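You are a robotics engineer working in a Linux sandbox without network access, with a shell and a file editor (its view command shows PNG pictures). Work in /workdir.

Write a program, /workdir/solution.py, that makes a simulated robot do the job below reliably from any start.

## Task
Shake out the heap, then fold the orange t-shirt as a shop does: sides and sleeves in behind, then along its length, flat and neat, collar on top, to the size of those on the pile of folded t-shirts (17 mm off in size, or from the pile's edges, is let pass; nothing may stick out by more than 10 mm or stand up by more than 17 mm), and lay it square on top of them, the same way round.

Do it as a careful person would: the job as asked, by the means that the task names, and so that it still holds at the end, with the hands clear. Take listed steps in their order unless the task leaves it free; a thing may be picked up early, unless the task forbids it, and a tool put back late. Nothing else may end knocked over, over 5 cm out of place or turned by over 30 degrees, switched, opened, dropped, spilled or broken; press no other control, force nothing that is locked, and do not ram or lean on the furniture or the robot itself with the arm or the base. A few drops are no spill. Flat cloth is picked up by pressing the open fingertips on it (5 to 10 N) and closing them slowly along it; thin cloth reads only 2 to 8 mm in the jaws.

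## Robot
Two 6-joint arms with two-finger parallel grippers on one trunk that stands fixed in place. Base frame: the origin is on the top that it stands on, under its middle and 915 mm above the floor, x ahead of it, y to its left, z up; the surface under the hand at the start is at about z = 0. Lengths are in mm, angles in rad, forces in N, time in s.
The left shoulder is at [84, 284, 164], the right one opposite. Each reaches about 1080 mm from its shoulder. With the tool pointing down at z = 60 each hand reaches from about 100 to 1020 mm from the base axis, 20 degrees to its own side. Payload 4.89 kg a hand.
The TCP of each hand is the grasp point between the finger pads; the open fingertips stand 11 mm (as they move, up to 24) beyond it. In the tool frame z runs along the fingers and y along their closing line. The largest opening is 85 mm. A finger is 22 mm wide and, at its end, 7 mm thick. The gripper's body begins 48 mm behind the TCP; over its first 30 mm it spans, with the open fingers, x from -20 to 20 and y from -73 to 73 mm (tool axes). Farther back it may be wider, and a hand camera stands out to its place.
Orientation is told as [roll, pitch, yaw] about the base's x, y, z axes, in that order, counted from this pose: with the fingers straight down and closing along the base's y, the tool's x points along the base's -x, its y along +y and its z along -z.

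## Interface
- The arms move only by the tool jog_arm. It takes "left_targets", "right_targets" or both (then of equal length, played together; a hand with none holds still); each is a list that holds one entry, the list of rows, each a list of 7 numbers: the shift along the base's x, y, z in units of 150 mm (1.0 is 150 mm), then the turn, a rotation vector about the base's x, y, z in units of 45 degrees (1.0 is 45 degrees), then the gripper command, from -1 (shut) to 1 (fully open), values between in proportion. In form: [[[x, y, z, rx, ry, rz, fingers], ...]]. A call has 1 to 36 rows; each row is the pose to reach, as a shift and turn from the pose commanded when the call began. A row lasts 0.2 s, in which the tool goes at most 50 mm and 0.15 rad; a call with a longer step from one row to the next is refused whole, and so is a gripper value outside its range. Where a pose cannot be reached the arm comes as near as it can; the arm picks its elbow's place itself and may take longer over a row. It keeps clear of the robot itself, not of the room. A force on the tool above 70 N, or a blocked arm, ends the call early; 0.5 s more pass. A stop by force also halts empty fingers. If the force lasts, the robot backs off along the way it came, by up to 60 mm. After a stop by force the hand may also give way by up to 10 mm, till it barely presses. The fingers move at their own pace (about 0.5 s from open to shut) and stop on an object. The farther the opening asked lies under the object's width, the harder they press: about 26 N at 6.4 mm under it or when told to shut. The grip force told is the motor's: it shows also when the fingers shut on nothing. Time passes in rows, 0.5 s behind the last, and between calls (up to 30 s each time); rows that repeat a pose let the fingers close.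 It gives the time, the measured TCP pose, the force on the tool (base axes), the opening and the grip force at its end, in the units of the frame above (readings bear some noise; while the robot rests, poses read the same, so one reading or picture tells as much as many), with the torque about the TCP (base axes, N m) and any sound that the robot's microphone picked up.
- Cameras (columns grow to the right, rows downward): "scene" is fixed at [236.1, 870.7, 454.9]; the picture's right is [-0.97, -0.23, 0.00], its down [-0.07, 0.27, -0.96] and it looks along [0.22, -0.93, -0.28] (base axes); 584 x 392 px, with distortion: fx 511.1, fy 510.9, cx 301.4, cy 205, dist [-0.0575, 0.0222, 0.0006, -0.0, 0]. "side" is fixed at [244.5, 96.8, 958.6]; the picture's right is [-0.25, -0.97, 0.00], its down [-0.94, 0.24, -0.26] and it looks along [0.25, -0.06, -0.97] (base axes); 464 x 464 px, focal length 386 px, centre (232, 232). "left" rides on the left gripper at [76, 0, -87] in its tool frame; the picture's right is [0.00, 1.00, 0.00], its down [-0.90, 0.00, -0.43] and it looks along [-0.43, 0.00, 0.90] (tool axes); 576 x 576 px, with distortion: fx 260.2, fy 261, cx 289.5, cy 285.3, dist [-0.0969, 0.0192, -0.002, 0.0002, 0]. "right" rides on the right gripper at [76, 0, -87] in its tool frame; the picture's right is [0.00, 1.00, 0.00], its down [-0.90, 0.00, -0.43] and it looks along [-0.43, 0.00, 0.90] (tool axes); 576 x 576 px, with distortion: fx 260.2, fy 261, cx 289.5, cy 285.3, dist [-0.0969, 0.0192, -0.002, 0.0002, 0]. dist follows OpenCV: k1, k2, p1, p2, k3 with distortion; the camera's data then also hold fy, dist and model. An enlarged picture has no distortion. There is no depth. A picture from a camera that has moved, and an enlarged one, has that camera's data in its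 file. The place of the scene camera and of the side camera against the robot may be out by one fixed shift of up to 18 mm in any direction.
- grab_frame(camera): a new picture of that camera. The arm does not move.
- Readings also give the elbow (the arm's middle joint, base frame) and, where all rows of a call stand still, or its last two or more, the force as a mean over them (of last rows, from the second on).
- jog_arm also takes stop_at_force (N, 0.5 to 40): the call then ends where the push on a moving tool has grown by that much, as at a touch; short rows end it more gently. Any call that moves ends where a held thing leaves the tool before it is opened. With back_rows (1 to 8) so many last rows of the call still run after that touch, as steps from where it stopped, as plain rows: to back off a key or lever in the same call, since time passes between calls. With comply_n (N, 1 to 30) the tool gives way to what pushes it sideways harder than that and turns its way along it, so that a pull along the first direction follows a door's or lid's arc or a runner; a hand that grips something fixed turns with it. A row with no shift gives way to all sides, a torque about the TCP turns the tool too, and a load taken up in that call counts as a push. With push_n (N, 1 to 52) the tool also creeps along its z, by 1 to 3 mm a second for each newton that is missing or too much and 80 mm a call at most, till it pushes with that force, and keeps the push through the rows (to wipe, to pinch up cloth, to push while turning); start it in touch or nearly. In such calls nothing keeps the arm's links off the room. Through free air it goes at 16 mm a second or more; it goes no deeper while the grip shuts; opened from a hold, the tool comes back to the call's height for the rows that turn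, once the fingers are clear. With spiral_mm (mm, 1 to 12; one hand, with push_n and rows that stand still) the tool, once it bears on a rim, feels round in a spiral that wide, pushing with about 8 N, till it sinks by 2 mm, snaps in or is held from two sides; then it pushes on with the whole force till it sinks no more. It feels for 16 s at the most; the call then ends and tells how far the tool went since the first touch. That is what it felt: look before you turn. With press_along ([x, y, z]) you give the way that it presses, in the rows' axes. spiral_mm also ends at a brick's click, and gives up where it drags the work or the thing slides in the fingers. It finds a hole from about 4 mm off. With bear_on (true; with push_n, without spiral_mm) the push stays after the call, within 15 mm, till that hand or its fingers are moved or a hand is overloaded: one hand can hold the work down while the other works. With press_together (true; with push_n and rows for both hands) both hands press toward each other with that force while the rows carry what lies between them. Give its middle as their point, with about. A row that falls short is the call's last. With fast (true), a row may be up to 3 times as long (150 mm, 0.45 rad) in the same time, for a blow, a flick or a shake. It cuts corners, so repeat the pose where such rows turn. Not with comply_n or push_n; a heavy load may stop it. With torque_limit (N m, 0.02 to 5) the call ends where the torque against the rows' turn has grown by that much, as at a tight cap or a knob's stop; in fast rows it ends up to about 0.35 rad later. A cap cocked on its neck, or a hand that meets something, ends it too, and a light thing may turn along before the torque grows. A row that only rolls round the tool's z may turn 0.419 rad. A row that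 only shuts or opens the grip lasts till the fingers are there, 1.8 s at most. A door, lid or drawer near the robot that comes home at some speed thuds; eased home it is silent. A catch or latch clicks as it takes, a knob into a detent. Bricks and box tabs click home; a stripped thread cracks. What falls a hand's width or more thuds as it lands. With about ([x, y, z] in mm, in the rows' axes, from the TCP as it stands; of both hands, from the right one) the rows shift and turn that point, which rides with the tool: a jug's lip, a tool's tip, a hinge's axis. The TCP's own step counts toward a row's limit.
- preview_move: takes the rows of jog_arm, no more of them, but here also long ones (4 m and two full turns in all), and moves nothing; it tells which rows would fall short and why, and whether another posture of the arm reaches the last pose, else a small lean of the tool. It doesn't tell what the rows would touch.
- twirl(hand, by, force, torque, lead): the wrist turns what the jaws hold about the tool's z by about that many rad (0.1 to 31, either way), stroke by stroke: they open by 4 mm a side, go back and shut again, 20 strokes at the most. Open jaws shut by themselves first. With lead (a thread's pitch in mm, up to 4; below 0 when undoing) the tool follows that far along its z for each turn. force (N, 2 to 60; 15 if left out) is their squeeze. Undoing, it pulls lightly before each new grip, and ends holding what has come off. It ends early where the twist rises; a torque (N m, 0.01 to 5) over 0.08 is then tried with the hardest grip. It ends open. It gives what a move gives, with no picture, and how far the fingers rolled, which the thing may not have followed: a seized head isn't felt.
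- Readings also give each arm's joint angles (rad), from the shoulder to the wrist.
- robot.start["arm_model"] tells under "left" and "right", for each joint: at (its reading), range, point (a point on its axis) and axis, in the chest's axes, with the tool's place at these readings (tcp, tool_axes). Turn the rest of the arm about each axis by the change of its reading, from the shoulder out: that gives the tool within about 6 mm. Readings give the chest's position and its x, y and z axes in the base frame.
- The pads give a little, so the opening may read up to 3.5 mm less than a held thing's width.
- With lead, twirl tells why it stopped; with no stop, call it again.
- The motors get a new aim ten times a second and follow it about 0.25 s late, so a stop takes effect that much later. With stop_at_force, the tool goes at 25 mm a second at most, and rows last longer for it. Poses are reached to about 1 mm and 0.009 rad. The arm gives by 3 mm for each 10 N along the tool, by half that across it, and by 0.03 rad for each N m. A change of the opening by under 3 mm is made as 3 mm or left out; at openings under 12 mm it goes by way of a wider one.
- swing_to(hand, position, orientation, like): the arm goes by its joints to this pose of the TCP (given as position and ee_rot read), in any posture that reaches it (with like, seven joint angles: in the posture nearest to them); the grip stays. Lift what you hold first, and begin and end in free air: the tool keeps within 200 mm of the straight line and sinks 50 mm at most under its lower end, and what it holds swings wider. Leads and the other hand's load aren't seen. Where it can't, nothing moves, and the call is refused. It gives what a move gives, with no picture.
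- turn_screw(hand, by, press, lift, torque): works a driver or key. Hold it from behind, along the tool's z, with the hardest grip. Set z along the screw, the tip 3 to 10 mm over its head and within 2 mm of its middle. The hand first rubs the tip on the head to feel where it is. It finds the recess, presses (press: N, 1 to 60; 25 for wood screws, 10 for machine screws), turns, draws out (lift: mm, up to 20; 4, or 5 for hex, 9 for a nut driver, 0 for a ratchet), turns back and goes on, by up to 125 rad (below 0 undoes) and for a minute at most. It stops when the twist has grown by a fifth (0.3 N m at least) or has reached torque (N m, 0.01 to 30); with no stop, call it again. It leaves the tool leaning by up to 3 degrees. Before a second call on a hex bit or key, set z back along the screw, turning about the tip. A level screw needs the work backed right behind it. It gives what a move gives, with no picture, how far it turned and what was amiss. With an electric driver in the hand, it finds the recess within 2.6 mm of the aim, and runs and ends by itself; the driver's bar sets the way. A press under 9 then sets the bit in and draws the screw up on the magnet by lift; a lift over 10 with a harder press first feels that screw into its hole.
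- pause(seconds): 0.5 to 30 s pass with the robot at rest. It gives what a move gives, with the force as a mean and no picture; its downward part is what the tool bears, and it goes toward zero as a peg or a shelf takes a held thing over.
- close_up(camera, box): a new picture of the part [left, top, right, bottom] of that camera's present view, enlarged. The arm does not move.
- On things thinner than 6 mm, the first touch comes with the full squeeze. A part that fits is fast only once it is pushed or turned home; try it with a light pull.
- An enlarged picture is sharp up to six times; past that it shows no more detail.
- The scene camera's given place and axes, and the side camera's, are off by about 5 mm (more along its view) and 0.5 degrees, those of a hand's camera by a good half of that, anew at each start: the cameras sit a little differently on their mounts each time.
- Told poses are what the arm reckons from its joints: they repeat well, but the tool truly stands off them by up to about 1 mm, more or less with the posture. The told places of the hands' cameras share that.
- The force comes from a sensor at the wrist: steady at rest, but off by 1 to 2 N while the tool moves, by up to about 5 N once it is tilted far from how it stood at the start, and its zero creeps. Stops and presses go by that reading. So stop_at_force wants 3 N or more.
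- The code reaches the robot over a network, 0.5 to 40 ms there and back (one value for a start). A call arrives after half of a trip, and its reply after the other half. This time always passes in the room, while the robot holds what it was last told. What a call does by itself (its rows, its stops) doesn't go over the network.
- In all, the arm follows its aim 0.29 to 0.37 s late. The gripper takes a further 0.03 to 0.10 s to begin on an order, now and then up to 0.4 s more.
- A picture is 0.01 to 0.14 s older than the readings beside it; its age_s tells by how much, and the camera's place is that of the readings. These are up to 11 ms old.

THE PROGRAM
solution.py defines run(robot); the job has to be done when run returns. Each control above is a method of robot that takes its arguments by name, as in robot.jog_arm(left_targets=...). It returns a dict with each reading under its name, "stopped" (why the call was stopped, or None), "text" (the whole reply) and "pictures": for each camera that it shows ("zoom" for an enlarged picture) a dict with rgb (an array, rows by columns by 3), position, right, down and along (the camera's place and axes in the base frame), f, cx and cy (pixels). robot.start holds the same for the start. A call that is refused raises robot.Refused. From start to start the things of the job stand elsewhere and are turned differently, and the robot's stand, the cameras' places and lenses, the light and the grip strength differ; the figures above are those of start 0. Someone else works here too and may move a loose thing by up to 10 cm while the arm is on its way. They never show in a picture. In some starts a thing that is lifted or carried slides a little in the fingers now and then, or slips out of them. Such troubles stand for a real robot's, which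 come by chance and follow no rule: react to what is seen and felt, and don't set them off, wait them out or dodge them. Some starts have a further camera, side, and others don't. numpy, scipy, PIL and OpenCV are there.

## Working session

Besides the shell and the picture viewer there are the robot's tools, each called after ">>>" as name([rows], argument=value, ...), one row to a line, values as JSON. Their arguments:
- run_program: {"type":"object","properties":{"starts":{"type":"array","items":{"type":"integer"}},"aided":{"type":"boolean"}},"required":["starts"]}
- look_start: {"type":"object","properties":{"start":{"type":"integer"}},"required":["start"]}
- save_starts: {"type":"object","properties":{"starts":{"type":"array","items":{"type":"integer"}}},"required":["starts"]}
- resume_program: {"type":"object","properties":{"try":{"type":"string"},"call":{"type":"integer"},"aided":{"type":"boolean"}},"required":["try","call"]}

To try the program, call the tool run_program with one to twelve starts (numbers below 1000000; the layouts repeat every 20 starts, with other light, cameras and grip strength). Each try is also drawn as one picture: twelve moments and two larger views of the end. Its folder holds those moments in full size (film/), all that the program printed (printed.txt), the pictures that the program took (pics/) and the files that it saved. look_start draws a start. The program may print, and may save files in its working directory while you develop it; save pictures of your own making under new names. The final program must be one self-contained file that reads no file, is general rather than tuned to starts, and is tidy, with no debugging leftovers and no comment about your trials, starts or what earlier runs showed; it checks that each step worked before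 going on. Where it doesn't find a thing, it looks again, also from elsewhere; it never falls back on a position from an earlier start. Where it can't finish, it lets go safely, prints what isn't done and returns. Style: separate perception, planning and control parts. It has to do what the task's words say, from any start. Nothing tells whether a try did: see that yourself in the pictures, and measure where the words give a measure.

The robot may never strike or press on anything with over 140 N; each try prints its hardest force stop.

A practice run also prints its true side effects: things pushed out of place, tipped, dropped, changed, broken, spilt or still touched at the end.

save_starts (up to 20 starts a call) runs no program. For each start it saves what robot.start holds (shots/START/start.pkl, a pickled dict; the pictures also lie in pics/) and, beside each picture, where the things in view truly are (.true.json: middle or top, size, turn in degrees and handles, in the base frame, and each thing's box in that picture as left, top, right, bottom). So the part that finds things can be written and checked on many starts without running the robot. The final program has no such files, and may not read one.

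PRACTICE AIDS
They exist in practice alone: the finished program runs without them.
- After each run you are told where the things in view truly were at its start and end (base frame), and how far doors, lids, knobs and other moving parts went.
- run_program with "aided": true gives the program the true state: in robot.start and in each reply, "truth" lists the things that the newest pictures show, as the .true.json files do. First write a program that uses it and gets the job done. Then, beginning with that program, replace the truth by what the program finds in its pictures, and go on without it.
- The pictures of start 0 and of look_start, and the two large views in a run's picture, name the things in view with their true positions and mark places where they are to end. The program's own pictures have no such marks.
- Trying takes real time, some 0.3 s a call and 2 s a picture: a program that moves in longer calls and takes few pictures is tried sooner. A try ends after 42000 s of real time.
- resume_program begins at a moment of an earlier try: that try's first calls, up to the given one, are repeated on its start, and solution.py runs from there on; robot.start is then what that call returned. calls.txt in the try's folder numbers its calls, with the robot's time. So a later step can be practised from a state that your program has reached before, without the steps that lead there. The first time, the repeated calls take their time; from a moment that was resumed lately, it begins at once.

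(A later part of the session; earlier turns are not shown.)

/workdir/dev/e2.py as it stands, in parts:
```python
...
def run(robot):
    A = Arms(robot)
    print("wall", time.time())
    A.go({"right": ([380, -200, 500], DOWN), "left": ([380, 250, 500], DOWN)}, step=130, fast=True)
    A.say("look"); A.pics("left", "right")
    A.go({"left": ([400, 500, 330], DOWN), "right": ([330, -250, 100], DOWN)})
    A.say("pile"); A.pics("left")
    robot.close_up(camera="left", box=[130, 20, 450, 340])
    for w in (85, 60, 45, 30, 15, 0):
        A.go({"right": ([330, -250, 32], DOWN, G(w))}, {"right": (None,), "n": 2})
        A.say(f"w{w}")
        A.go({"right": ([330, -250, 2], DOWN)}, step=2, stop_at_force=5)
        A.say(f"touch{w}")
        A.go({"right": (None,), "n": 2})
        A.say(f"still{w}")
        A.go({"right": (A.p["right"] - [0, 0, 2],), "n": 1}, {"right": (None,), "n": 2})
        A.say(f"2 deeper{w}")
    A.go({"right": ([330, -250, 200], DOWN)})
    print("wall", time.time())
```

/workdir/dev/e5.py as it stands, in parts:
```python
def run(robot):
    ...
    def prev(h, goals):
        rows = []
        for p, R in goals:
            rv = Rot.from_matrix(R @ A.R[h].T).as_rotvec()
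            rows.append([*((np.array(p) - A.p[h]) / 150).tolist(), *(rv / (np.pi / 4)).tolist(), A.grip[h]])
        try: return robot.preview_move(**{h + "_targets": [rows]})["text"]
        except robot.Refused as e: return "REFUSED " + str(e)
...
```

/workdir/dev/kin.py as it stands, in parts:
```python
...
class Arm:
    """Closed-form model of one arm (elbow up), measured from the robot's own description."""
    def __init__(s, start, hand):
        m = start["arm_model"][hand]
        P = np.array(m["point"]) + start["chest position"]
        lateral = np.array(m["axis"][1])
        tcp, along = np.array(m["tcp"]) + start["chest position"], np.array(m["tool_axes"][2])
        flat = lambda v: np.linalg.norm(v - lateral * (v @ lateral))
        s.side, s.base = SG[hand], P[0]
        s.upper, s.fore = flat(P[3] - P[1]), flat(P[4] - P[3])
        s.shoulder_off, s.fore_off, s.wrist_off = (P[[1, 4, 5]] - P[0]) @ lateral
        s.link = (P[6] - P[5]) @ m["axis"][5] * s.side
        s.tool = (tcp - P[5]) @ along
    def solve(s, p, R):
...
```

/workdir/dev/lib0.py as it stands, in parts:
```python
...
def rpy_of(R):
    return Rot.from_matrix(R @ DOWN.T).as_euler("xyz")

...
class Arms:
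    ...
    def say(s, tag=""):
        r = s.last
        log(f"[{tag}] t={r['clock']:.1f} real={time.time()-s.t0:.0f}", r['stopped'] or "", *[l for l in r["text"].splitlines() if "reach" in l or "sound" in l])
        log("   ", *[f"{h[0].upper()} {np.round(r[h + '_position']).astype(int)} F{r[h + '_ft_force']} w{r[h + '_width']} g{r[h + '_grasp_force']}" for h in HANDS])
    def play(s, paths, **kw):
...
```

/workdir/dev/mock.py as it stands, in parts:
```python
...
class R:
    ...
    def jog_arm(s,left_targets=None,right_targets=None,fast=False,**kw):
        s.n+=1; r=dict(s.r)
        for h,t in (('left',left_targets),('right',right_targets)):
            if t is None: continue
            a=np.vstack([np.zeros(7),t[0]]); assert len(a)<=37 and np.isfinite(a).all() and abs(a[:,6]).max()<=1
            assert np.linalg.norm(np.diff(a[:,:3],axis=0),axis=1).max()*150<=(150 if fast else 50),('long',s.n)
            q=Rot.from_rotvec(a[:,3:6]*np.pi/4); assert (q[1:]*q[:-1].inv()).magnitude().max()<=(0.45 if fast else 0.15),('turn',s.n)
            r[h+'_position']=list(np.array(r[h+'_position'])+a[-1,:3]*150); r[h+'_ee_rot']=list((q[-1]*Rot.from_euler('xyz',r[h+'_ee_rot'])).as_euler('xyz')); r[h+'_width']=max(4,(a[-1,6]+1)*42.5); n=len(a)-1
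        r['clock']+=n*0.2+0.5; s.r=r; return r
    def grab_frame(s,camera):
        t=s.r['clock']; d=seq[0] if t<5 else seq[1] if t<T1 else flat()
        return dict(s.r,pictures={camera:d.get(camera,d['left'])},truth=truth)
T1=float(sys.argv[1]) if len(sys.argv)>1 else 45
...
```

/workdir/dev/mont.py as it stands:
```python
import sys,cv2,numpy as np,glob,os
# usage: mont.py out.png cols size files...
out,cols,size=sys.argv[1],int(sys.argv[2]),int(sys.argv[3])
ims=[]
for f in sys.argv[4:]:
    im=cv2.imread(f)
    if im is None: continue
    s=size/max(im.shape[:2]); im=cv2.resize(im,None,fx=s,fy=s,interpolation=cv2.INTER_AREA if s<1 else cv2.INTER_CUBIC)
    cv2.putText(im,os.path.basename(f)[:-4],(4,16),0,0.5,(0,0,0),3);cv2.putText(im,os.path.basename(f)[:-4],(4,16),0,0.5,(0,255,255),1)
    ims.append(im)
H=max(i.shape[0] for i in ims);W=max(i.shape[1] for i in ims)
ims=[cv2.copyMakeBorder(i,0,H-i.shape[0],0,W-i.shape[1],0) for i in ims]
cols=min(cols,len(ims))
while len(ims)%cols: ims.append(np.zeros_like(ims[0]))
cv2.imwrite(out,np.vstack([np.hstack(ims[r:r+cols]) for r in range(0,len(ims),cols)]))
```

>>> run_program(starts=[0], aided=true)

```text
start 0: the program ran to its end; ended at 19 s after 106 calls; force stops 0; side effects: none; picture: runs/007_start0/film.png
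truly, at the start (base frame, mm): orange t-shirt middle [358.0, 80.0, 35.0], its own corners (two of the hem, then the upper outer ends) [[402.0, 73.0, 1.0], [352.0, 53.0, 2.0], [242.0, 70.0, 1.0], [398.0, 138.0, 1.0]], the middle of its top edge [329.0, 81.0, 56.0], 18% lying open; salad spinner lid middle [578.0, 530.0, 148.0], turned to -0.0 degrees (shut 0.0, open 100.0); salad spinner crank middle [580.0, 375.0, 69.0], turned to -0.0 degrees (shut 0.0, open 360.0); nutcracker lever middle [832.0, 358.0, 245.0], turned to 85.0 degrees (shut 0.0, open 85.0); salad spinner basket middle [580.0, 530.0, 63.0], turned to 0.0 degrees (shut 0.0, open 90.0); salad spinner middle [580.0, 522.0, 70.0], turned -90.0 degrees; paper towel roll middle [792.0, 495.0, 140.0], turned -3.0 degrees; walnut middle [680.0, 289.0, 14.0], turned -80.0 degrees; sealed box of foil sheets middle [765.0, -100.0, 45.0], turned -76.0 degrees; ramekin middle [592.0, -240.0, 23.0], turned -102.0 degrees; walnut middle [697.0, 217.0, 14.0], turned -59.0 degrees; walnut middle [674.0, 141.0, 14.0], turned 8.0 degrees; nutcracker middle [825.0, 255.0, 37.0], turned -4.0 degrees; folded blue t-shirt middle [299.0, 514.0, 31.0], turned -85.0 degrees; folded green t-shirt middle [304.0, 513.0, 10.0], turned -86.0 degrees
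truly, at the end (base frame, mm): orange t-shirt middle [358.0, 80.0, 35.0], its own corners (two of the hem, then the upper outer ends) [[402.0, 73.0, 1.0], [352.0, 53.0, 2.0], [242.0, 70.0, 1.0], [398.0, 138.0, 1.0]], the middle of its top edge [329.0, 81.0, 56.0], 18% lying open; salad spinner crank middle [580.0, 375.0, 69.0], turned to -0.0 degrees (shut 0.0, open 360.0); salad spinner lid middle [578.0, 530.0, 148.0], turned to -0.0 degrees (shut 0.0, open 100.0); walnut middle [674.0, 141.0, 14.0], turned 8.0 degrees; ramekin middle [592.0, -240.0, 23.0], turned -102.0 degrees; salad spinner middle [580.0, 522.0, 70.0], turned -90.0 degrees; folded blue t-shirt middle [299.0, 514.0, 31.0], turned -85.0 degrees; salad spinner basket middle [580.0, 530.0, 63.0], turned to 0.0 degrees (shut 0.0, open 90.0); folded green t-shirt middle [304.0, 513.0, 10.0], turned -86.0 degrees; sealed box of foil sheets middle [765.0, -100.0, 45.0], turned -76.0 degrees; walnut middle [680.0, 289.0, 14.0], turned -80.0 degrees; walnut middle [697.0, 217.0, 14.0], turned -59.0 degrees; nutcracker lever middle [832.0, 358.0, 245.0], turned to 85.0 degrees (shut 0.0, open 85.0); paper towel roll middle [792.0, 495.0, 140.0], turned -3.0 degrees
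truly, parts that move: salad spinner lid turns from 0 (shut) to 100 (open) degrees: -0 at the start, -0 to -0 on the way, -0 at the end; salad spinner crank turns from 0 (shut) to 360 (open) degrees: -0 at the start, -0 to -0 on the way, -0 at the end; nutcracker lever turns from 0 (shut) to 85 (open) degrees: 85 at the start, 85 to 85 on the way, 85 at the end; salad spinner basket turns from 0 (shut) to 90 (open) degrees: 0 at the start, 0 to 0 on the way, 0 at the end
```

```bash
cd /workdir; cut -c1-900 runs/007_start0/log.txt
```

```text
left hand would fall short: row 11, 12, 13, 14, 15, 16, 17, 18, 19, 20, 21, 22, 23, 24, 25, 26 (row 11: the arm would meet the robot's body; short by 6.0 mm and 0.0 rad; no clear posture reaches the last pose from here)
left hand would fall short: row 21, 22, 23, 24, 25, 26 (row 21: the arm would meet the other arm; short by 12.0 mm and 0.0 rad; no clear posture reaches the last pose from here; it does with the tool turned by [-0.192, -0.192, 0.0] rad about the base axes)
```

```bash
cd /workdir && cat > dev/body.py <<'E'
def seg_dist(A, B):
    """Distances between every segment of A and every segment of B (n x 2 x 3 and m x 2 x 3)."""
    p, u = A[:, None, 0], (A[:, 1] - A[:, 0])[:, None]
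    q, v = B[None, :, 0], (B[:, 1] - B[:, 0])[None]
    w = p - q
    uu, uv, vv, uw, vw = (u * u).sum(-1), (u * v).sum(-1), (v * v).sum(-1), (u * w).sum(-1), (v * w).sum(-1)
    s = np.clip((uv * vw - vv * uw) / (uu * vv - uv * uv + 1e-6), 0, 1)
    t = np.clip((uv * s + vw) / vv, 0, 1)
    s = np.clip((uv * t - uw) / uu, 0, 1)
    return np.linalg.norm(w + s[..., None] * u - t[..., None] * v, axis=-1)
NAMES = "base shoulder upper elbow fore w1 w2 tool fingers knuckle cam".split()
def capsules(arm, p, R, width=85):
    k = arm.solve(p, R); t, n = k["t"], k["n"] ; o = arm.side * t
    sh, el = arm.base + arm.shoulder_off * t, k["elbow"]
    x, y, z = R.T
    half = width / 2
    return np.array([(arm.base * [1, 1, 0], arm.base + [0, 0, 15]), (arm.base, sh), (sh, el + arm.shoulder_off * t), (el + arm.shoulder_off * t, el),
        (el + arm.fore_off * t, k["w1"]), (k["w1"] + 15 * o, k["w2"]), (k["w2"] - 15 * n, k["w"]), (k["w"] - 15 * z, p - 70 * z),
        (p + half * y, p - half * y - 0.1), (p - 55 * z + 48 * y, p - 55 * z - 48 * y), (p - 95 * z + 30 * x, p - 95 * z + 76 * x)]), k
E
python3 - <<'E'
import sys,pickle,re,numpy as np
sys.path.insert(0,'/workdir/dev')
from kin import *; import lib0
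exec(open('/workdir/dev/body.py').read())
st=pickle.load(open('/workdir/shots/0/start.pkl','rb'))
L,Rr=Arm(st,'left'),Arm(st,'right')
RAD=np.array([62,60,50,58,42,42,42,42,18,26,22.])
for o in pickle.load(open('/workdir/runs/007_start0/probe.pkl','rb')):
    m=re.search(r'\(row (\d+): ([^;]*); short by ([\d.]+)',o['text'])
    yaw=np.degrees(lib0.rpy_of(o['path'][0][1])[2]).round()
    if not m: print(o['tag'],yaw,o['path'][-1][0],'ok' if 'REF' not in o['text'] else o['text'][:50]); continue
    i=int(m[1])-1-o['npre']
    if i<1: print(o['tag'],yaw,'early',o['path'][0][0],m[2]); continue
    p,R=o['path'][i]; d=p-o['path'][i-1][0]; p=p-d/np.linalg.norm(d)*float(m[3])
    C,k=capsules(L,p,R,(o['grip']['left']+1)*42.5)
    if 'other' in m[2]:
        C2,_=capsules(Rr,*o['other'],(o['grip']['right']+1)*42.5); Dm=seg_dist(C,C2)-RAD[:,None]-RAD; a,b=np.unravel_index(Dm.argmin(),Dm.shape)
        print(o['tag'],yaw,np.degrees(lib0.rpy_of(o['other'][1])[2]).round(),o['grip']['left'],p.round(),NAMES[a],NAMES[b],Dm.min().round())
    else:
        Dm=seg_dist(C[5:],C[:3])-RAD[5:,None]-RAD[:3]; a,b=np.unravel_index(Dm.argmin(),Dm.shape)
        print(o['tag'],yaw,p.round(),m[2][-14:],'dbase',np.hypot(*(p-L.base)[:2]).round(),NAMES[a+5],NAMES[b],Dm.min().round(),'q',np.round([k['q2'],k['q3'],k['q6']],2))
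E
```

```text
body 0.0 [136. 184.  30.] e robot's body dbase 248.0 w2 upper 35.0 q [-0.39  2.77  0.69]
body 0.0 [227. 236.  30.] e robot's body dbase 249.0 w2 upper 36.0 q [-0.38  2.77  0.26]
body 0.0 [162. 330. 300.] m this posture dbase 136.0 fingers shoulder 59.0 q [-1.21  2.16 -0.7 ]
body 0.0 [161. 331. 480.] m this posture dbase 135.0 fingers upper 176.0 q [-0.92  1.62 -0.75]
post 0.0 [ 26. 107.  30.] e robot's body dbase 315.0 w2 upper 89.0 q [-0.12  2.62  1.24]
post 0.0 [102.  27.  30.] e robot's body dbase 395.0 w2 upper 154.0 q [0.09 2.41 1.12]
post 0.0 [  0. 100. 480.] ok
pile 0.0 [261. 430.  70.] e robot's body dbase 201.0 cam shoulder 14.0 q [-0.85  2.77 -0.78]
pile 0.0 [241. 520.  70.] e robot's body dbase 207.0 knuckle shoulder 34.0 q [-0.8   2.76 -1.21]
pile 0.0 [166. 600.  70.] e robot's body dbase 209.0 knuckle shoulder 33.0 q [-0.79  2.76 -1.74]
pile 0.0 [255. 430. 300.] e robot's body dbase 195.0 fingers shoulder 99.0 q [-0.9   2.18 -0.81]
pile 0.0 [149. 520. 300.] m this posture dbase 134.0 fingers upper 58.0 q [-1.26  2.15 -2.42]
pile 0.0 [100. 600. 300.] ok
body 90.0 [136. 184.  30.] e robot's body dbase 248.0 w2 upper 35.0 q [-0.39  2.77  2.26]
body 90.0 [227. 236.  30.] e robot's body dbase 249.0 w2 upper 36.0 q [-0.38  2.77  1.83]
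body 90.0 [162. 330. 300.] m this posture dbase 136.0 fingers shoulder 58.0 q [-1.21  2.16  0.87]
body 90.0 [161. 331. 480.] m this posture dbase 135.0 fingers upper 175.0 q [-0.92  1.62  0.82]
post 90.0 [ 22. 106.  30.] e robot's body dbase 316.0 w2 upper 91.0 q [-0.11  2.61  2.83]
post 90.0 [106.  28.  30.] e robot's body dbase 394.0 w2 upper 153.0 q [0.09 2.42 2.68]
post 90.0 [  0. 100. 480.] ok
pile 90.0 [261. 430.  70.] e robot's body dbase 201.0 cam shoulder 27.0 q [-0.85  2.77  0.79]
pile 90.0 [258. 520.  70.] e robot's body dbase 222.0 cam shoulder 30.0 q [-0.7   2.74  0.45]
pile 90.0 [200. 600.  70.] e robot's body dbase 228.0 cam shoulder 27.0 q [-0.66  2.73  0.03]
pile 90.0 [255. 430. 300.] e robot's body dbase 195.0 fingers shoulder 99.0 q [-0.9   2.18  0.76]
pile 90.0 [148. 520. 300.] m this posture dbase 133.0 fingers upper 54.0 q [-1.26  2.15 -0.85]
pile 90.0 [100. 600. 300.] ok
body -90.0 [136. 184.  30.] e robot's body dbase 248.0 w2 upper 35.0 q [-0.39  2.77 -0.88]
body -90.0 [227. 236.  30.] e robot's body dbase 249.0 w2 upper 36.0 q [-0.38  2.77 -1.31]
body -90.0 [162. 330. 300.] m this posture dbase 136.0 fingers shoulder 58.0 q [-1.21  2.16 -2.27]
body -90.0 [162. 330. 480.] m this posture dbase 136.0 fingers upper 176.0 q [-0.91  1.62 -2.27]
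post -90.0 [  0. 100.  30.] ok
post -90.0 [106.  28.  30.] e robot's body dbase 394.0 w2 upper 153.0 q [ 0.09  2.42 -0.46]
post -90.0 [  0. 100. 480.] ok
pile -90.0 [262. 430.  70.] e robot's body dbase 202.0 knuckle shoulder 37.0 q [-0.84  2.76 -2.35]
pile -90.0 [235. 520.  70.] e robot's body dbase 202.0 w1 base 38.0 q [-0.85  2.76 -2.82]
pile -90.0 [208. 600.  70.]  the shoulder) dbase 233.0 w2 upper 56.0 q [-0.62  2.72 -3.07]
pile -90.0 [255. 430. 300.] e robot's body dbase 195.0 fingers shoulder 98.0 q [-0.9   2.18 -2.38]
pile -90.0 [202. 520. 300.]  the shoulder) dbase 174.0 fingers shoulder 95.0 q [-0.99  2.18 -3.07]
pile -90.0 [208. 600. 300.]  the shoulder) dbase 233.0 fingers shoulder 153.0 q [-0.77  2.15 -3.07]
hand y 0.0 0.0 1.0 [400.  82. 200.] knuckle knuckle -52.0
hand far 0.0 0.0 1.0 [567.   0. 200.] w2 tool 1.0
hand near 0.0 0.0 1.0 [321.  41. 200.] tool cam -23.0
hand y 90.0 0.0 1.0 [400.  82. 200.] cam tool -58.0
hand far 90.0 0.0 1.0 [566.   0. 200.] w2 tool -0.0
hand near 90.0 0.0 1.0 [321.  41. 200.] cam cam -41.0
hand y -90.0 0.0 1.0 [400.  82. 200.] tool knuckle -31.0
hand far -90.0 0.0 1.0 [567.   0. 200.] w2 tool 1.0
hand near -90.0 0.0 1.0 [323.  41. 200.] tool cam -23.0
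hand y 0.0 90.0 1.0 [400.  82. 200.] knuckle tool -31.0
hand far 0.0 90.0 1.0 [566.   0. 200.] w2 tool -0.0
hand near 0.0 90.0 1.0 [323.  41. 200.] knuckle knuckle -23.0
hand y 90.0 90.0 1.0 [400.  81. 200.] cam tool -59.0
hand far 90.0 90.0 1.0 [566.   0. 200.] w2 tool -0.0
hand near 90.0 90.0 1.0 [323.  41. 200.] tool knuckle -16.0
hand y -90.0 90.0 1.0 [400.  81. 200.] w2 tool -3.0
hand far -90.0 90.0 1.0 [566.   0. 200.] w2 tool -0.0
hand near -90.0 90.0 1.0 [323.  41. 200.] tool knuckle -16.0
hand y 0.0 -90.0 1.0 [400.  82. 200.] tool cam -58.0
hand far 0.0 -90.0 1.0 [567.   0. 200.] w2 tool 1.0
hand near 0.0 -90.0 1.0 [323.  41. 200.] knuckle knuckle -23.0
hand y 90.0 -90.0 1.0 [400.  82. 200.] tool cam -58.0
hand far 90.0 -90.0 1.0 [567.   0. 200.] w2 tool 1.0
hand near 90.0 -90.0 1.0 [323.  41. 200.] knuckle tool -16.0
hand y -90.0 -90.0 1.0 [400.  82. 200.] tool cam -58.0
hand far -90.0 -90.0 1.0 [567.   0. 200.] w2 tool 1.0
hand near -90.0 -90.0 1.0 [323.  41. 200.] knuckle tool -16.0
hand y 0.0 0.0 0.0 [400.  82. 200.] knuckle knuckle -52.0
hand far 0.0 0.0 0.0 [567.   0. 200.] w2 tool 1.0
hand near 0.0 0.0 0.0 [321.  41. 200.] tool cam -23.0
hand y 90.0 0.0 0.0 [400.  82. 200.] cam tool -58.0
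hand far 90.0 0.0 0.0 [566.   0. 200.] w2 tool -0.0
hand near 90.0 0.0 0.0 [321.  41. 200.] cam cam -41.0
hand y -90.0 0.0 0.0 [400.  82. 200.] tool knuckle -31.0
hand far -90.0 0.0 0.0 [567.   0. 200.] w2 tool 1.0
hand near -90.0 0.0 0.0 [323.  41. 200.] tool cam -23.0
hand y 0.0 90.0 0.0 [400.  82. 200.] knuckle tool -31.0
hand far 0.0 90.0 0.0 [566.   0. 200.] w2 tool -0.0
hand near 0.0 90.0 0.0 [323.  41. 200.] knuckle knuckle -23.0
hand y 90.0 90.0 0.0 [400.  81. 200.] cam tool -59.0
hand far 90.0 90.0 0.0 [566.   0. 200.] w2 tool -0.0
hand near 90.0 90.0 0.0 [323.  41. 200.] tool knuckle -16.0
hand y -90.0 90.0 0.0 [400.  81. 200.] w2 tool -3.0
hand far -90.0 90.0 0.0 [566.   0. 200.] w2 tool -0.0
hand near -90.0 90.0 0.0 [323.  41. 200.] tool knuckle -16.0
hand y 0.0 -90.0 0.0 [400.  82. 200.] tool cam -58.0
hand far 0.0 -90.0 0.0 [567.   0. 200.] w2 tool 1.0
hand near 0.0 -90.0 0.0 [323.  41. 200.] knuckle knuckle -23.0
hand y 90.0 -90.0 0.0 [400.  82. 200.] tool cam -58.0
hand far 90.0 -90.0 0.0 [567.   0. 200.] w2 tool 1.0
hand near 90.0 -90.0 0.0 [323.  41. 200.] knuckle tool -16.0
hand y -90.0 -90.0 0.0 [400.  82. 200.] tool cam -58.0
hand far -90.0 -90.0 0.0 [567.   0. 200.] w2 tool 1.0
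hand near -90.0 -90.0 0.0 [323.  41. 200.] tool knuckle -16.0
```

```bash
cd /workdir
mkdir -p src && cat > src/a_base.py <<'E'
"""Shake out a heaped t-shirt, fold it as a shop does and lay it on the pile.

Lengths are in mm and angles in rad, in the robot's base frame.
"""
import cv2
import numpy as np
from scipy import ndimage as ndi
from scipy.spatial import cKDTree
from scipy.spatial.transform import Rotation

HANDS = ("left", "right")
SIDE = {"left": 1, "right": -1}
OTHER = {"left": "right", "right": "left"}


class Setback(Exception):
    """A step did not work out."""


def unit(v):
    return np.asarray(v, float) / (np.linalg.norm(v) + 1e-12)


def normal(v):
    return np.array([-v[1], v[0]])


def heading(v):
    return np.arctan2(v[1], v[0])


def wrap(angle):
    return (angle + np.pi) % (2 * np.pi) - np.pi


def turn(angle):
    c, s = np.cos(angle), np.sin(angle)
    return np.array([[c, -s], [s, c]])


E
cat > src/d_control.py <<'E'
# ---------------------------------------------------------------- control
# A hand's state is [x, y, z, yaw, lean x, lean y, opening]: the fingers point down, turned by
# yaw about the vertical, then swung towards the horizontal direction lean by its length.

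TOOL_DOWN = np.diag([-1.0, 1.0, -1.0])
OPEN = 85.0


def state(xy, z, yaw=0.0, opening=OPEN, lean=(0.0, 0.0)):
    return np.array([xy[0], xy[1], z, yaw, lean[0], lean[1], opening], float)


def changed(s, by=(0, 0, 0), **new):
    """A copy of a hand's state, shifted and with some of its parts replaced."""
    s = s.copy()
    s[:len(by)] += by
    for name, value in new.items():
        s[{"xy": slice(0, 2), "z": 2, "yaw": 3, "lean": slice(4, 6), "opening": 6}[name]] = value
    return s


def attitude(s):
    return Rotation.from_rotvec([s[5], -s[4], 0.0]) * Rotation.from_rotvec([0.0, 0.0, s[3]])


def tip_reach(opening):
    """How far the fingertips stand beyond the tool's point."""
    return float(np.interp(opening, [0, 15, 30, 45, 60, 85], [24.2, 24.2, 23.8, 21.8, 19.0, 10.9]))


def gaps(a, a_radii, b, b_radii):
    """The least gap between two sets of capsules, each given by its two ends and its radius."""
    u, v = (a[:, 1] - a[:, 0])[:, None], (b[:, 1] - b[:, 0])[None]
    w = a[:, None, 0] - b[None, :, 0]
    uu, uv, vv = (u * u).sum(-1) + 1e-6, (u * v).sum(-1), (v * v).sum(-1) + 1e-6
    uw, vw = (u * w).sum(-1), (v * w).sum(-1)
    s = np.clip((uv * vw - vv * uw) / (uu * vv - uv * uv + 1e-6), 0, 1)
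    t = np.clip((uv * s + vw) / vv, 0, 1)
    s = np.clip((uv * t - uw) / uu, 0, 1)
    return (np.linalg.norm(w + s[..., None] * u - t[..., None] * v, axis=-1) - a_radii[:, None] - b_radii).min()


class Arm:
    """One arm, elbow up, as a chain of capsules."""

    RADII = np.array([62, 60, 50, 58, 42, 42, 42, 42, 26, 22, 16.0])
    POST, POST_RADIUS = np.array([[[0, 0, 0], [0, 0, 900.0]]]), np.array([45.0])

    def __init__(self, start, hand):
        model = start["arm_model"][hand]
        points = np.array(model["point"]) + start["chest position"]
        across = np.array(model["axis"][1])
        self.side, self.base = SIDE[hand], points[0]
        self.upper, self.fore = (np.linalg.norm(np.cross(points[j] - points[i], across)) for i, j in ((1, 3), (3, 4)))
        self.offsets = (points[[1, 4, 5]] - self.base) @ across
        self.link = abs((points[6] - points[5]) @ model["axis"][5])
        self.tool = (np.array(model["tcp"]) + start["chest position"] - points[5]) @ model["tool_axes"][2]

    def shape(self, s):
        """The capsules for a hand's state, and the room left to the arm's own limits."""
        p = s[:3]
        x, y, z = (attitude(s).as_matrix() @ TOOL_DOWN).T
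        wrist = p - self.tool * z
        radius = np.linalg.norm((wrist - self.base)[:2])
        azimuth = heading(wrist - self.base) - np.arcsin(np.clip(self.offsets[2] / radius, -1, 1))
        out = np.array([np.cos(azimuth), np.sin(azimuth), 0.0])
        across = np.array([-out[1], out[0], 0.0])
        ahead = unit(np.cross(z, across))
        knee = wrist - self.link * ahead
        r, h = (knee - self.base) @ out, knee[2] - self.base[2]
        span = np.hypot(r, h)
        bend = np.arccos(np.clip((span ** 2 - self.upper ** 2 - self.fore ** 2) / (2 * self.upper * self.fore), -1, 1))
        slope = np.arctan2(r, h) - np.arctan2(self.fore * np.sin(bend), self.upper + self.fore * np.cos(bend))
        elbow = self.base + self.upper * (np.sin(slope) * out + [0, 0, np.cos(slope)])
        root = knee + across * (self.offsets[1] - self.offsets[2])
        offset = self.offsets[0] * across
        parts = np.array([
            (self.base * [1, 1, 0], self.base), (self.base, self.base + offset), (self.base + offset, elbow + offset),
            (elbow + offset, elbow), (elbow, root), (root + 15 * self.side * across, knee),
            (knee - 15 * ahead, wrist), (wrist - 15 * z, p - 85 * z),
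            (p - 55 * z + 48 * y, p - 55 * z - 48 * y), (p - 95 * z + 30 * x, p - 95 * z + 76 * x),
            (p + s[6] / 2 * y, p - s[6] / 2 * y)])
        roll = np.arctan2(-x @ np.cross(ahead, z), -x @ ahead)
        roll = s[3] - azimuth + wrap(roll - s[3] + azimuth)
        room = min(self.upper + self.fore - span + 5, span - 145, radius - abs(self.offsets[2]),
                   200 * (3.05 - abs(roll)), 200 * (slope + 1.6), 100 * (0.95 - abs(z @ across)),
                   gaps(parts[5:], self.RADII[5:], parts[:3], self.RADII[:3]),
                   gaps(parts[2:], self.RADII[2:], self.POST, self.POST_RADIUS) + 10,
                   (parts[4:10, :, 2].min(1) - self.RADII[4:10]).min() + 10)
        return parts, room


class Rig:
    """Moves both hands along checked paths and keeps track of what they were told."""

    SAFE = 12.0

    def __init__(self, robot):
        self.robot, self.reply = robot, robot.start
        self.arms = {hand: Arm(robot.start, hand) for hand in HANDS}
        self.at = {hand: state((0, 0), 0, opening=min(OPEN, robot.start[hand + "_width"])) for hand in HANDS}
        self.adopt_measured()

    def adopt_measured(self):
        for hand in HANDS:
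            turned = Rotation.from_euler("xyz", self.reply[hand + "_ee_rot"])
            fingers = turned.apply([0, 0, -1.0])
            s = changed(self.at[hand], lean=unit(fingers[:2]) * np.arccos(np.clip(-fingers[2], -1, 1)))
            s[:3] = self.reply[hand + "_position"]
            s[3] += (attitude(s).inv() * turned).as_rotvec()[2]
            self.at[hand] = s

    def width(self, hand):
        return self.reply[hand + "_width"]

    def force(self, hand):
        return np.array(self.reply[hand + "_ft_force"])

    def picture(self, hand):
        return self.robot.grab_frame(camera=hand)["pictures"][hand]

    def path(self, legs, step, start=None):
        """Rows through the legs. A leg gives states by hand, and may set its "step" or "rows"."""
        rows = {hand: [(start or self.at)[hand]] for hand in HANDS}
        for leg in legs:
            moves = {hand: leg.get(hand, rows[hand][-1]) - rows[hand][-1] for hand in HANDS}
            pace = leg.get("step", step)
            need = max(max(np.linalg.norm(m[:3]) / pace, (abs(m[3]) + np.linalg.norm(m[4:6])) / (0.42 if step > 50 else 0.14))
                       for m in moves.values())
            count = max(int(np.ceil(need - 1e-6)), leg.get("rows", 1))
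            for hand in HANDS:
                first = rows[hand][-1]
                rows[hand] += [changed(first + moves[hand] * k / count, opening=(first + moves[hand])[6])
                               for k in range(1, count + 1)]
        return {hand: np.array(rows[hand][1:]) for hand in HANDS}

    def clearance(self, path):
        """The least room along a path, also if one arm runs a row behind the other."""
        shapes = {hand: [self.arms[hand].shape(s) for s in path[hand]] for hand in HANDS}
        least = min(room for hand in HANDS for _, room in shapes[hand])
        count = len(path["left"])
        for i in range(count):
            for j in range(max(i - 1, 0), min(i + 2, count)):
                gap = gaps(shapes["left"][i][0], Arm.RADII, shapes["right"][j][0], Arm.RADII)
                least = min(least, gap - 5 if i == j else gap + 10)
        return least

    def play(self, path, **options):
        """Runs a path. Gives why it ended early, or None."""
        moving = [hand for hand in HANDS if not np.allclose(path[hand], self.at[hand])] or HANDS
        done, count = 0, len(path["left"])
        while done < count:
            end = min(done + 36, count)
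            while max(abs(path[hand][done:end, 3] - self.at[hand][3]).max() for hand in moving) > 2.6:
                end -= 1
            targets = {hand + "_targets": [[self.row(hand, s) for s in path[hand][done:end]]] for hand in moving}
            self.reply = self.robot.jog_arm(**targets, **options)
            self.at = {hand: path[hand][end - 1].copy() for hand in HANDS}
            trouble = self.reply["stopped"] or ("out of reach" if "out of reach" in self.reply["text"] else None)
            if trouble:
                self.reply = self.robot.pause(seconds=0.5)
                self.adopt_measured()
                return trouble
            done = end
        return None

    def row(self, hand, s):
        turned = (attitude(s) * attitude(self.at[hand]).inv()).as_rotvec()
        return [*((s[:3] - self.at[hand][:3]) / 150).tolist(), *(turned / (np.pi / 4)).tolist(),
                float(np.clip(s[6] / OPEN * 2 - 1, -1, 1))]

    def move(self, *legs, step=45.0, **options):
        """Runs the legs if they are clear; steps of over 50 mm make a fast move."""
        path = self.path(legs, step)
        if self.clearance(path) < min(self.SAFE, self.clearance(self.path([{}], step)) - 1):
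            raise Setback("the arms have no room for a move")
        trouble = self.play(path, **options, **({"fast": True} if step > 50 else {}))
        if trouble and "stop_at_force" not in options:
            raise Setback(trouble)
        return trouble

    def travel(self, goals, step=110.0):
        """Takes free hands to their goals: together, in turn, or by way of their own sides."""
        raised = {hand: changed(self.at[hand], z=max(self.at[hand][2], 110)) for hand in goals}
        above = {hand: changed(goals[hand], z=max(goals[hand][2], 110)) for hand in goals}
        aside = {hand: state((380, SIDE[hand] * 330), 380, opening=goals[hand][6]) for hand in goals}
        in_turn = [[{hand: above[hand]} for hand in order if hand in goals] for order in (HANDS, HANDS[::-1])]
        for middle in ([above], *in_turn, [aside, above], *([aside, *legs] for legs in in_turn)):
            legs, now = [], dict(self.at)
            for leg in (raised, *middle, goals):
                if not all(np.allclose(s, now[hand]) for hand, s in leg.items()):
                    legs.append(leg)
                    now.update(leg)
            if not legs:
                return
            if self.clearance(self.path(legs, step)) >= self.SAFE:
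                self.move(*legs, step=step)
                return
        raise Setback("the arms have no way to a place")


E
cat > dev/hooks.py <<'E'
import os, time, pickle
_T0 = time.time()
def log(*a):
    with open("log.txt", "a") as f: print(*a, file=f)
def _start():
    import re
    m = re.search(r"start(\d+)", os.getcwd())
    return int(m[1]) if m else 0
START = _start()
TRUTH = {}
def truth_of(r):
    t = r.get("truth")
    if t:
        for o in (t["things"] if isinstance(t, dict) else t): TRUTH[o["name"]] = o
def say(rig, tag=""):
    r = rig.reply
    log(f"[{tag}] t={r['clock']:.1f} real={time.time()-_T0:.0f}", *[f"{h[0].upper()} {np.round(r[h + '_position']).astype(int).tolist()} F{r[h + '_ft_force']} w{r[h + '_width']}" for h in HANDS])
def tell():
    o = TRUTH.get("orange t-shirt")
    if o: log("    truth", np.array(o["own_corners"]).astype(int).tolist(), "neck", o["neck"], "open", o["lies_open"], "top", o["top_z"], {k: v for k, v in o.items() if k not in ("own_corners", "neck", "lies_open", "top_z", "name", "centre", "box")})
class Spy:
    def __init__(s, robot): s._r, s.n = robot, 0; truth_of(robot.start)
    def __getattr__(s, k):
        v = getattr(s._r, k)
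        if k in ("start", "Refused"): return v
        def f(**kw):
            s.n += 1
            r = v(**kw); truth_of(r)
            bad = [l for l in r["text"].splitlines() if "reach" in l or "sound" in l]
            if r.get("stopped") or bad: log("    !!", s.n, f"t={r['clock']:.1f}", (r.get("stopped") or "")[:150], *[b[:170] for b in bad])
            return r
        return f
def zoom(rig, cam, point, half, name):
    pic = rig.robot.start["pictures"].get(cam) if cam in ("scene", "side") else None
    pic = pic or rig.robot.grab_frame(camera=cam)["pictures"][cam]
    u, v = project(pic, np.array(point, float)); r = half * pic["f"] / np.linalg.norm(np.array(point) - pic["position"])
    H, W = pic["rgb"].shape[:2]
    box = [int(max(0, u - r)), int(max(0, v - r)), int(min(W, u + r)), int(min(H, v + r))]
    try: cv2.imwrite(name + ".png", rig.robot.close_up(camera=cam, box=box)["pictures"]["zoom"]["rgb"][:, :, ::-1])
    except rig.robot.Refused as e: log("zoom refused", e)
E
cat > src/b_cam.py <<'E'
# ---------------------------------------------------------------- perception

def project(picture, points):
    """The pixels of points in a picture; far outside it for points that it cannot show."""
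    d = np.asarray(points, float) - picture["position"]
    depth = d @ np.asarray(picture["along"], float)
    x, y = (d @ np.asarray(picture[axis], float) / np.maximum(depth, 1.0) for axis in ("right", "down"))
    r2 = x * x + y * y
    hidden = (depth <= 1) | (r2 > 3.5)
    if picture.get("dist") is not None:
        k1, k2, p1, p2, k3 = picture["dist"]
        k = 1 + r2 * (k1 + r2 * (k2 + r2 * k3))
        x, y = x * k + 2 * p1 * x * y + p2 * (r2 + 2 * x * x), y * k + p1 * (r2 + 2 * y * y) + 2 * p2 * x * y
    pixels = np.stack([picture["f"] * x + picture["cx"], picture.get("fy", picture["f"]) * y + picture["cy"]], -1)
    return np.where(hidden[..., None], -1e4, pixels)


E
sed -n 8,22p runs/006_start15/calls.txt; grep -m1 -A2 "both laid" runs/006_start15/log.txt
```

```text
8 19.7 s jog_arm
9 19.8 s grab_frame
10 21.3 s jog_arm
11 29.1 s jog_arm
12 32.4 s jog_arm
13 32.5 s grab_frame
14 32.5 s grab_frame
15 35.2 s jog_arm
16 37.4 s jog_arm
17 39.1 s jog_arm
18 39.1 s grab_frame
19 39.1 s grab_frame
20 42.3 s jog_arm
21 44.6 s jog_arm
22 44.6 s grab_frame
[both laid] t=35.2 real=952  left hand out of reach, approached as far as the arm can: row 10 (row 10: the arm would meet the robot's body; short by 8.0 mm and 0.0 rad)
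    L [252 293  51] F[-0.9, -1.4, -0.1] w4.0 g11.9 R [ 245 -132   45] F[0.3, 1.1, 0.5] w4.4 g42.9
    truth [[568, 211, 2], [531, -104, 10], [249, -137, 13], [235, 305, 1]] neck [303.0, 86.0, 3.0] open 0.75 top 37.0
```

```bash
cd /workdir && cat > dev/e6.py <<'E'
def run(robot):
    rig = Rig(Spy(robot))
    a, b = np.array([568, 211.]), np.array([531, -104.])
    e = normal(unit(b - a))
    site = {"left": a + 0.2 * (b - a), "right": a + 0.8 * (b - a)}
    yaw = {h: heading(e) - SIDE[h] * np.pi / 2 for h in HANDS}
    inner, w0 = CFG["inner"], CFG["w0"]
    def at(h, w, dz): return state(site[h] + e * (max(w, 4) / 2 - inner[h]), tip_reach(w) + dz, yaw[h], w)
    n = [0]
    def shots():
        n[0] += 1
        for h in HANDS: zoom(rig, h, rig.at[h][:3] - [0, 0, 18], 50, f"z{n[0]}_{h}")
        zoom(rig, "scene", rig.at["left"][:3] - [0, 0, 10], 70, f"z{n[0]}_scene")
    rig.travel({h: at(h, w0[h], 40) for h in HANDS})
    P = CFG["press"]
    rig.move({h: at(h, w0[h], 12) for h in HANDS}, {**{h: at(h, w0[h], 1 - P) for h in HANDS}, "rows": 2})
    say(rig, "down")
    rig.move(*[{h: at(h, w0[h] * f, f - P) for h in HANDS} for f in (0.75, 0.5, 0.25, 0, 0)])
    say(rig, "pinched"); shots()
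    p0 = dict(rig.at); r = CFG["r"]; th = np.radians(CFG["lean"])
    legs = [{h: changed(p0[h], (*(-e * r * (1 - np.cos(t))), 2 + 0.8 * r * np.sin(t) + CFG["zend"] * t / np.pi), lean=e * th * t / np.pi) for h in HANDS} for t in np.linspace(0, np.pi, 9)[1:]]
    rig.move(*legs[:4]); say(rig, "up"); shots()
    rig.move(*legs[4:]); say(rig, "over"); shots()
    p1 = dict(rig.at)
    rig.move(*[{h: changed(p1[h], by, opening=w) for h in HANDS} for by, w in CFG["release"](e)])
    say(rig, "released")
    rig.move({h: changed(rig.at[h], (0, 0, 45), lean=(0, 0), opening=85) for h in HANDS}, step=100)
    n[0] += 1
    for h in HANDS: zoom(rig, h, [*p1[h][:2], 5], 70, f"z{n[0]}_{h}")
    zoom(rig, "scene", [*p1["left"][:2], 5], 90, f"z{n[0]}_scene")
CFG = dict(inner={"left": 24, "right": 38}, w0={"left": 34, "right": 26}, press=2.0, r=50, lean=0, zend=8,
           release=lambda e: [((*(-e * 8), 0), 20), ((*(-e * 16), 0), 34), ((*(-e * 35), 0), 34), ((*(-e * 55), 0), 34)])
E
cat src/a_base.py src/b_cam.py src/d_control.py dev/hooks.py dev/e6.py > solution.py
```

```text
(no output)
```

>>> resume_program(try="006_start15", call=17, aided=true)

```text
start 15: the program ran to its end; ended at 52 s after 31 calls; force stops 0; side effects: none; picture: runs/008_start15/film.png
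truly, at the start (base frame, mm): orange t-shirt middle [354.0, 77.0, 32.0], its own corners (two of the hem, then the upper outer ends) [[350.0, 156.0, 1.0], [358.0, 84.0, 1.0], [256.0, 28.0, 1.0], [431.0, 132.0, 1.0]], the middle of its top edge [332.0, -7.0, 5.0], 21% lying open; salad spinner lid middle [578.0, 530.0, 148.0], turned to -0.0 degrees (shut 0.0, open 100.0); salad spinner crank middle [580.0, 375.0, 69.0], turned to -0.0 degrees (shut 0.0, open 360.0); nutcracker lever middle [834.0, 361.0, 245.0], turned to 85.0 degrees (shut 0.0, open 85.0); ramekin middle [584.0, -208.0, 23.0], turned -97.0 degrees; salad spinner basket middle [580.0, 530.0, 63.0], turned to 0.0 degrees (shut 0.0, open 90.0); salad spinner middle [580.0, 522.0, 70.0], turned -90.0 degrees; sealed box of foil sheets middle [765.0, -100.0, 45.0], turned -76.0 degrees; walnut middle [664.0, 280.0, 14.0], turned -88.0 degrees; walnut middle [670.0, 212.0, 14.0], turned -55.0 degrees; paper towel roll middle [846.0, 499.0, 140.0], turned 1.0 degrees; folded blue t-shirt middle [305.0, 526.0, 31.0], turned -92.0 degrees; folded green t-shirt middle [306.0, 520.0, 10.0], turned -93.0 degrees; walnut middle [674.0, 145.0, 14.0], turned -11.0 degrees
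truly, at the end (base frame, mm): orange t-shirt middle [333.0, 76.0, 8.0], its own corners (two of the hem, then the upper outer ends) [[412.0, 191.0, 15.0], [432.0, -22.0, 21.0], [249.0, -137.0, 13.0], [243.0, 312.0, 2.0]], the middle of its top edge [305.0, 87.0, 4.0], 56% lying open; salad spinner crank middle [580.0, 375.0, 69.0], turned to -0.0 degrees (shut 0.0, open 360.0); walnut middle [670.0, 212.0, 14.0], turned -55.0 degrees; walnut middle [674.0, 145.0, 14.0], turned -11.0 degrees; walnut middle [664.0, 280.0, 14.0], turned -88.0 degrees; ramekin middle [584.0, -208.0, 23.0], turned -97.0 degrees; folded blue t-shirt middle [305.0, 526.0, 31.0], turned -92.0 degrees; folded green t-shirt middle [306.0, 520.0, 10.0], turned -93.0 degrees; salad spinner middle [580.0, 522.0, 70.0], turned -90.0 degrees; salad spinner basket middle [580.0, 530.0, 63.0], turned to 0.0 degrees (shut 0.0, open 90.0); salad spinner lid middle [578.0, 530.0, 148.0], turned to -0.0 degrees (shut 0.0, open 100.0); sealed box of foil sheets middle [765.0, -100.0, 45.0], turned -76.0 degrees
truly, parts that move: salad spinner lid turns from 0 (shut) to 100 (open) degrees: -0 at the start, -0 to -0 on the way, -0 at the end; salad spinner crank turns from 0 (shut) to 360 (open) degrees: -0 at the start, -0 to -0 on the way, -0 at the end; nutcracker lever turns from 0 (shut) to 85 (open) degrees: 85 at the start, 85 to 85 on the way, 85 at the end; salad spinner basket turns from 0 (shut) to 90 (open) degrees: 0 at the start, 0 to 0 on the way, 0 at the end; hand coffee mill grounds drawer slides from 0 (shut) to 75 (open) mm: 0 at the start, 0 to 0 on the way, 0 at the end
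```

```bash
cd /workdir; cat runs/008_start15/log.txt; R=runs/008_start15; python3 dev/mont.py /tmp/m.png 4 400 $R/z?_left.png $R/z?_scene.png $R/z?_right.png
```

```text
[down] t=43.2 real=420 L [554, 149, 24] F[-1.2, 0.4, 4.0] w34.4 R [514, -38, 26] F[-1.5, -0.7, 8.1] w26.8
[pinched] t=44.9 real=443 L [540, 150, 26] F[1.4, 0.5, 6.4] w1.6 R [504, -36, 26] F[2.5, 0.7, 9.2] w2.4
[up] t=46.8 real=473 L [489, 157, 69] F[-0.8, 0.0, -0.5] w1.6 R [452, -31, 68] F[0.5, 0.2, 0.0] w2.4
[over] t=48.6 real=499 L [439, 163, 33] F[-0.2, 0.7, 1.4] w1.6 R [403, -25, 33] F[0.6, 0.7, 3.2] w2.4
[released] t=50.4 real=526 L [385, 169, 33] F[0.1, 0.1, -0.5] w34.4 R [348, -19, 32] F[0.2, -0.1, 0.3] w34.0
```

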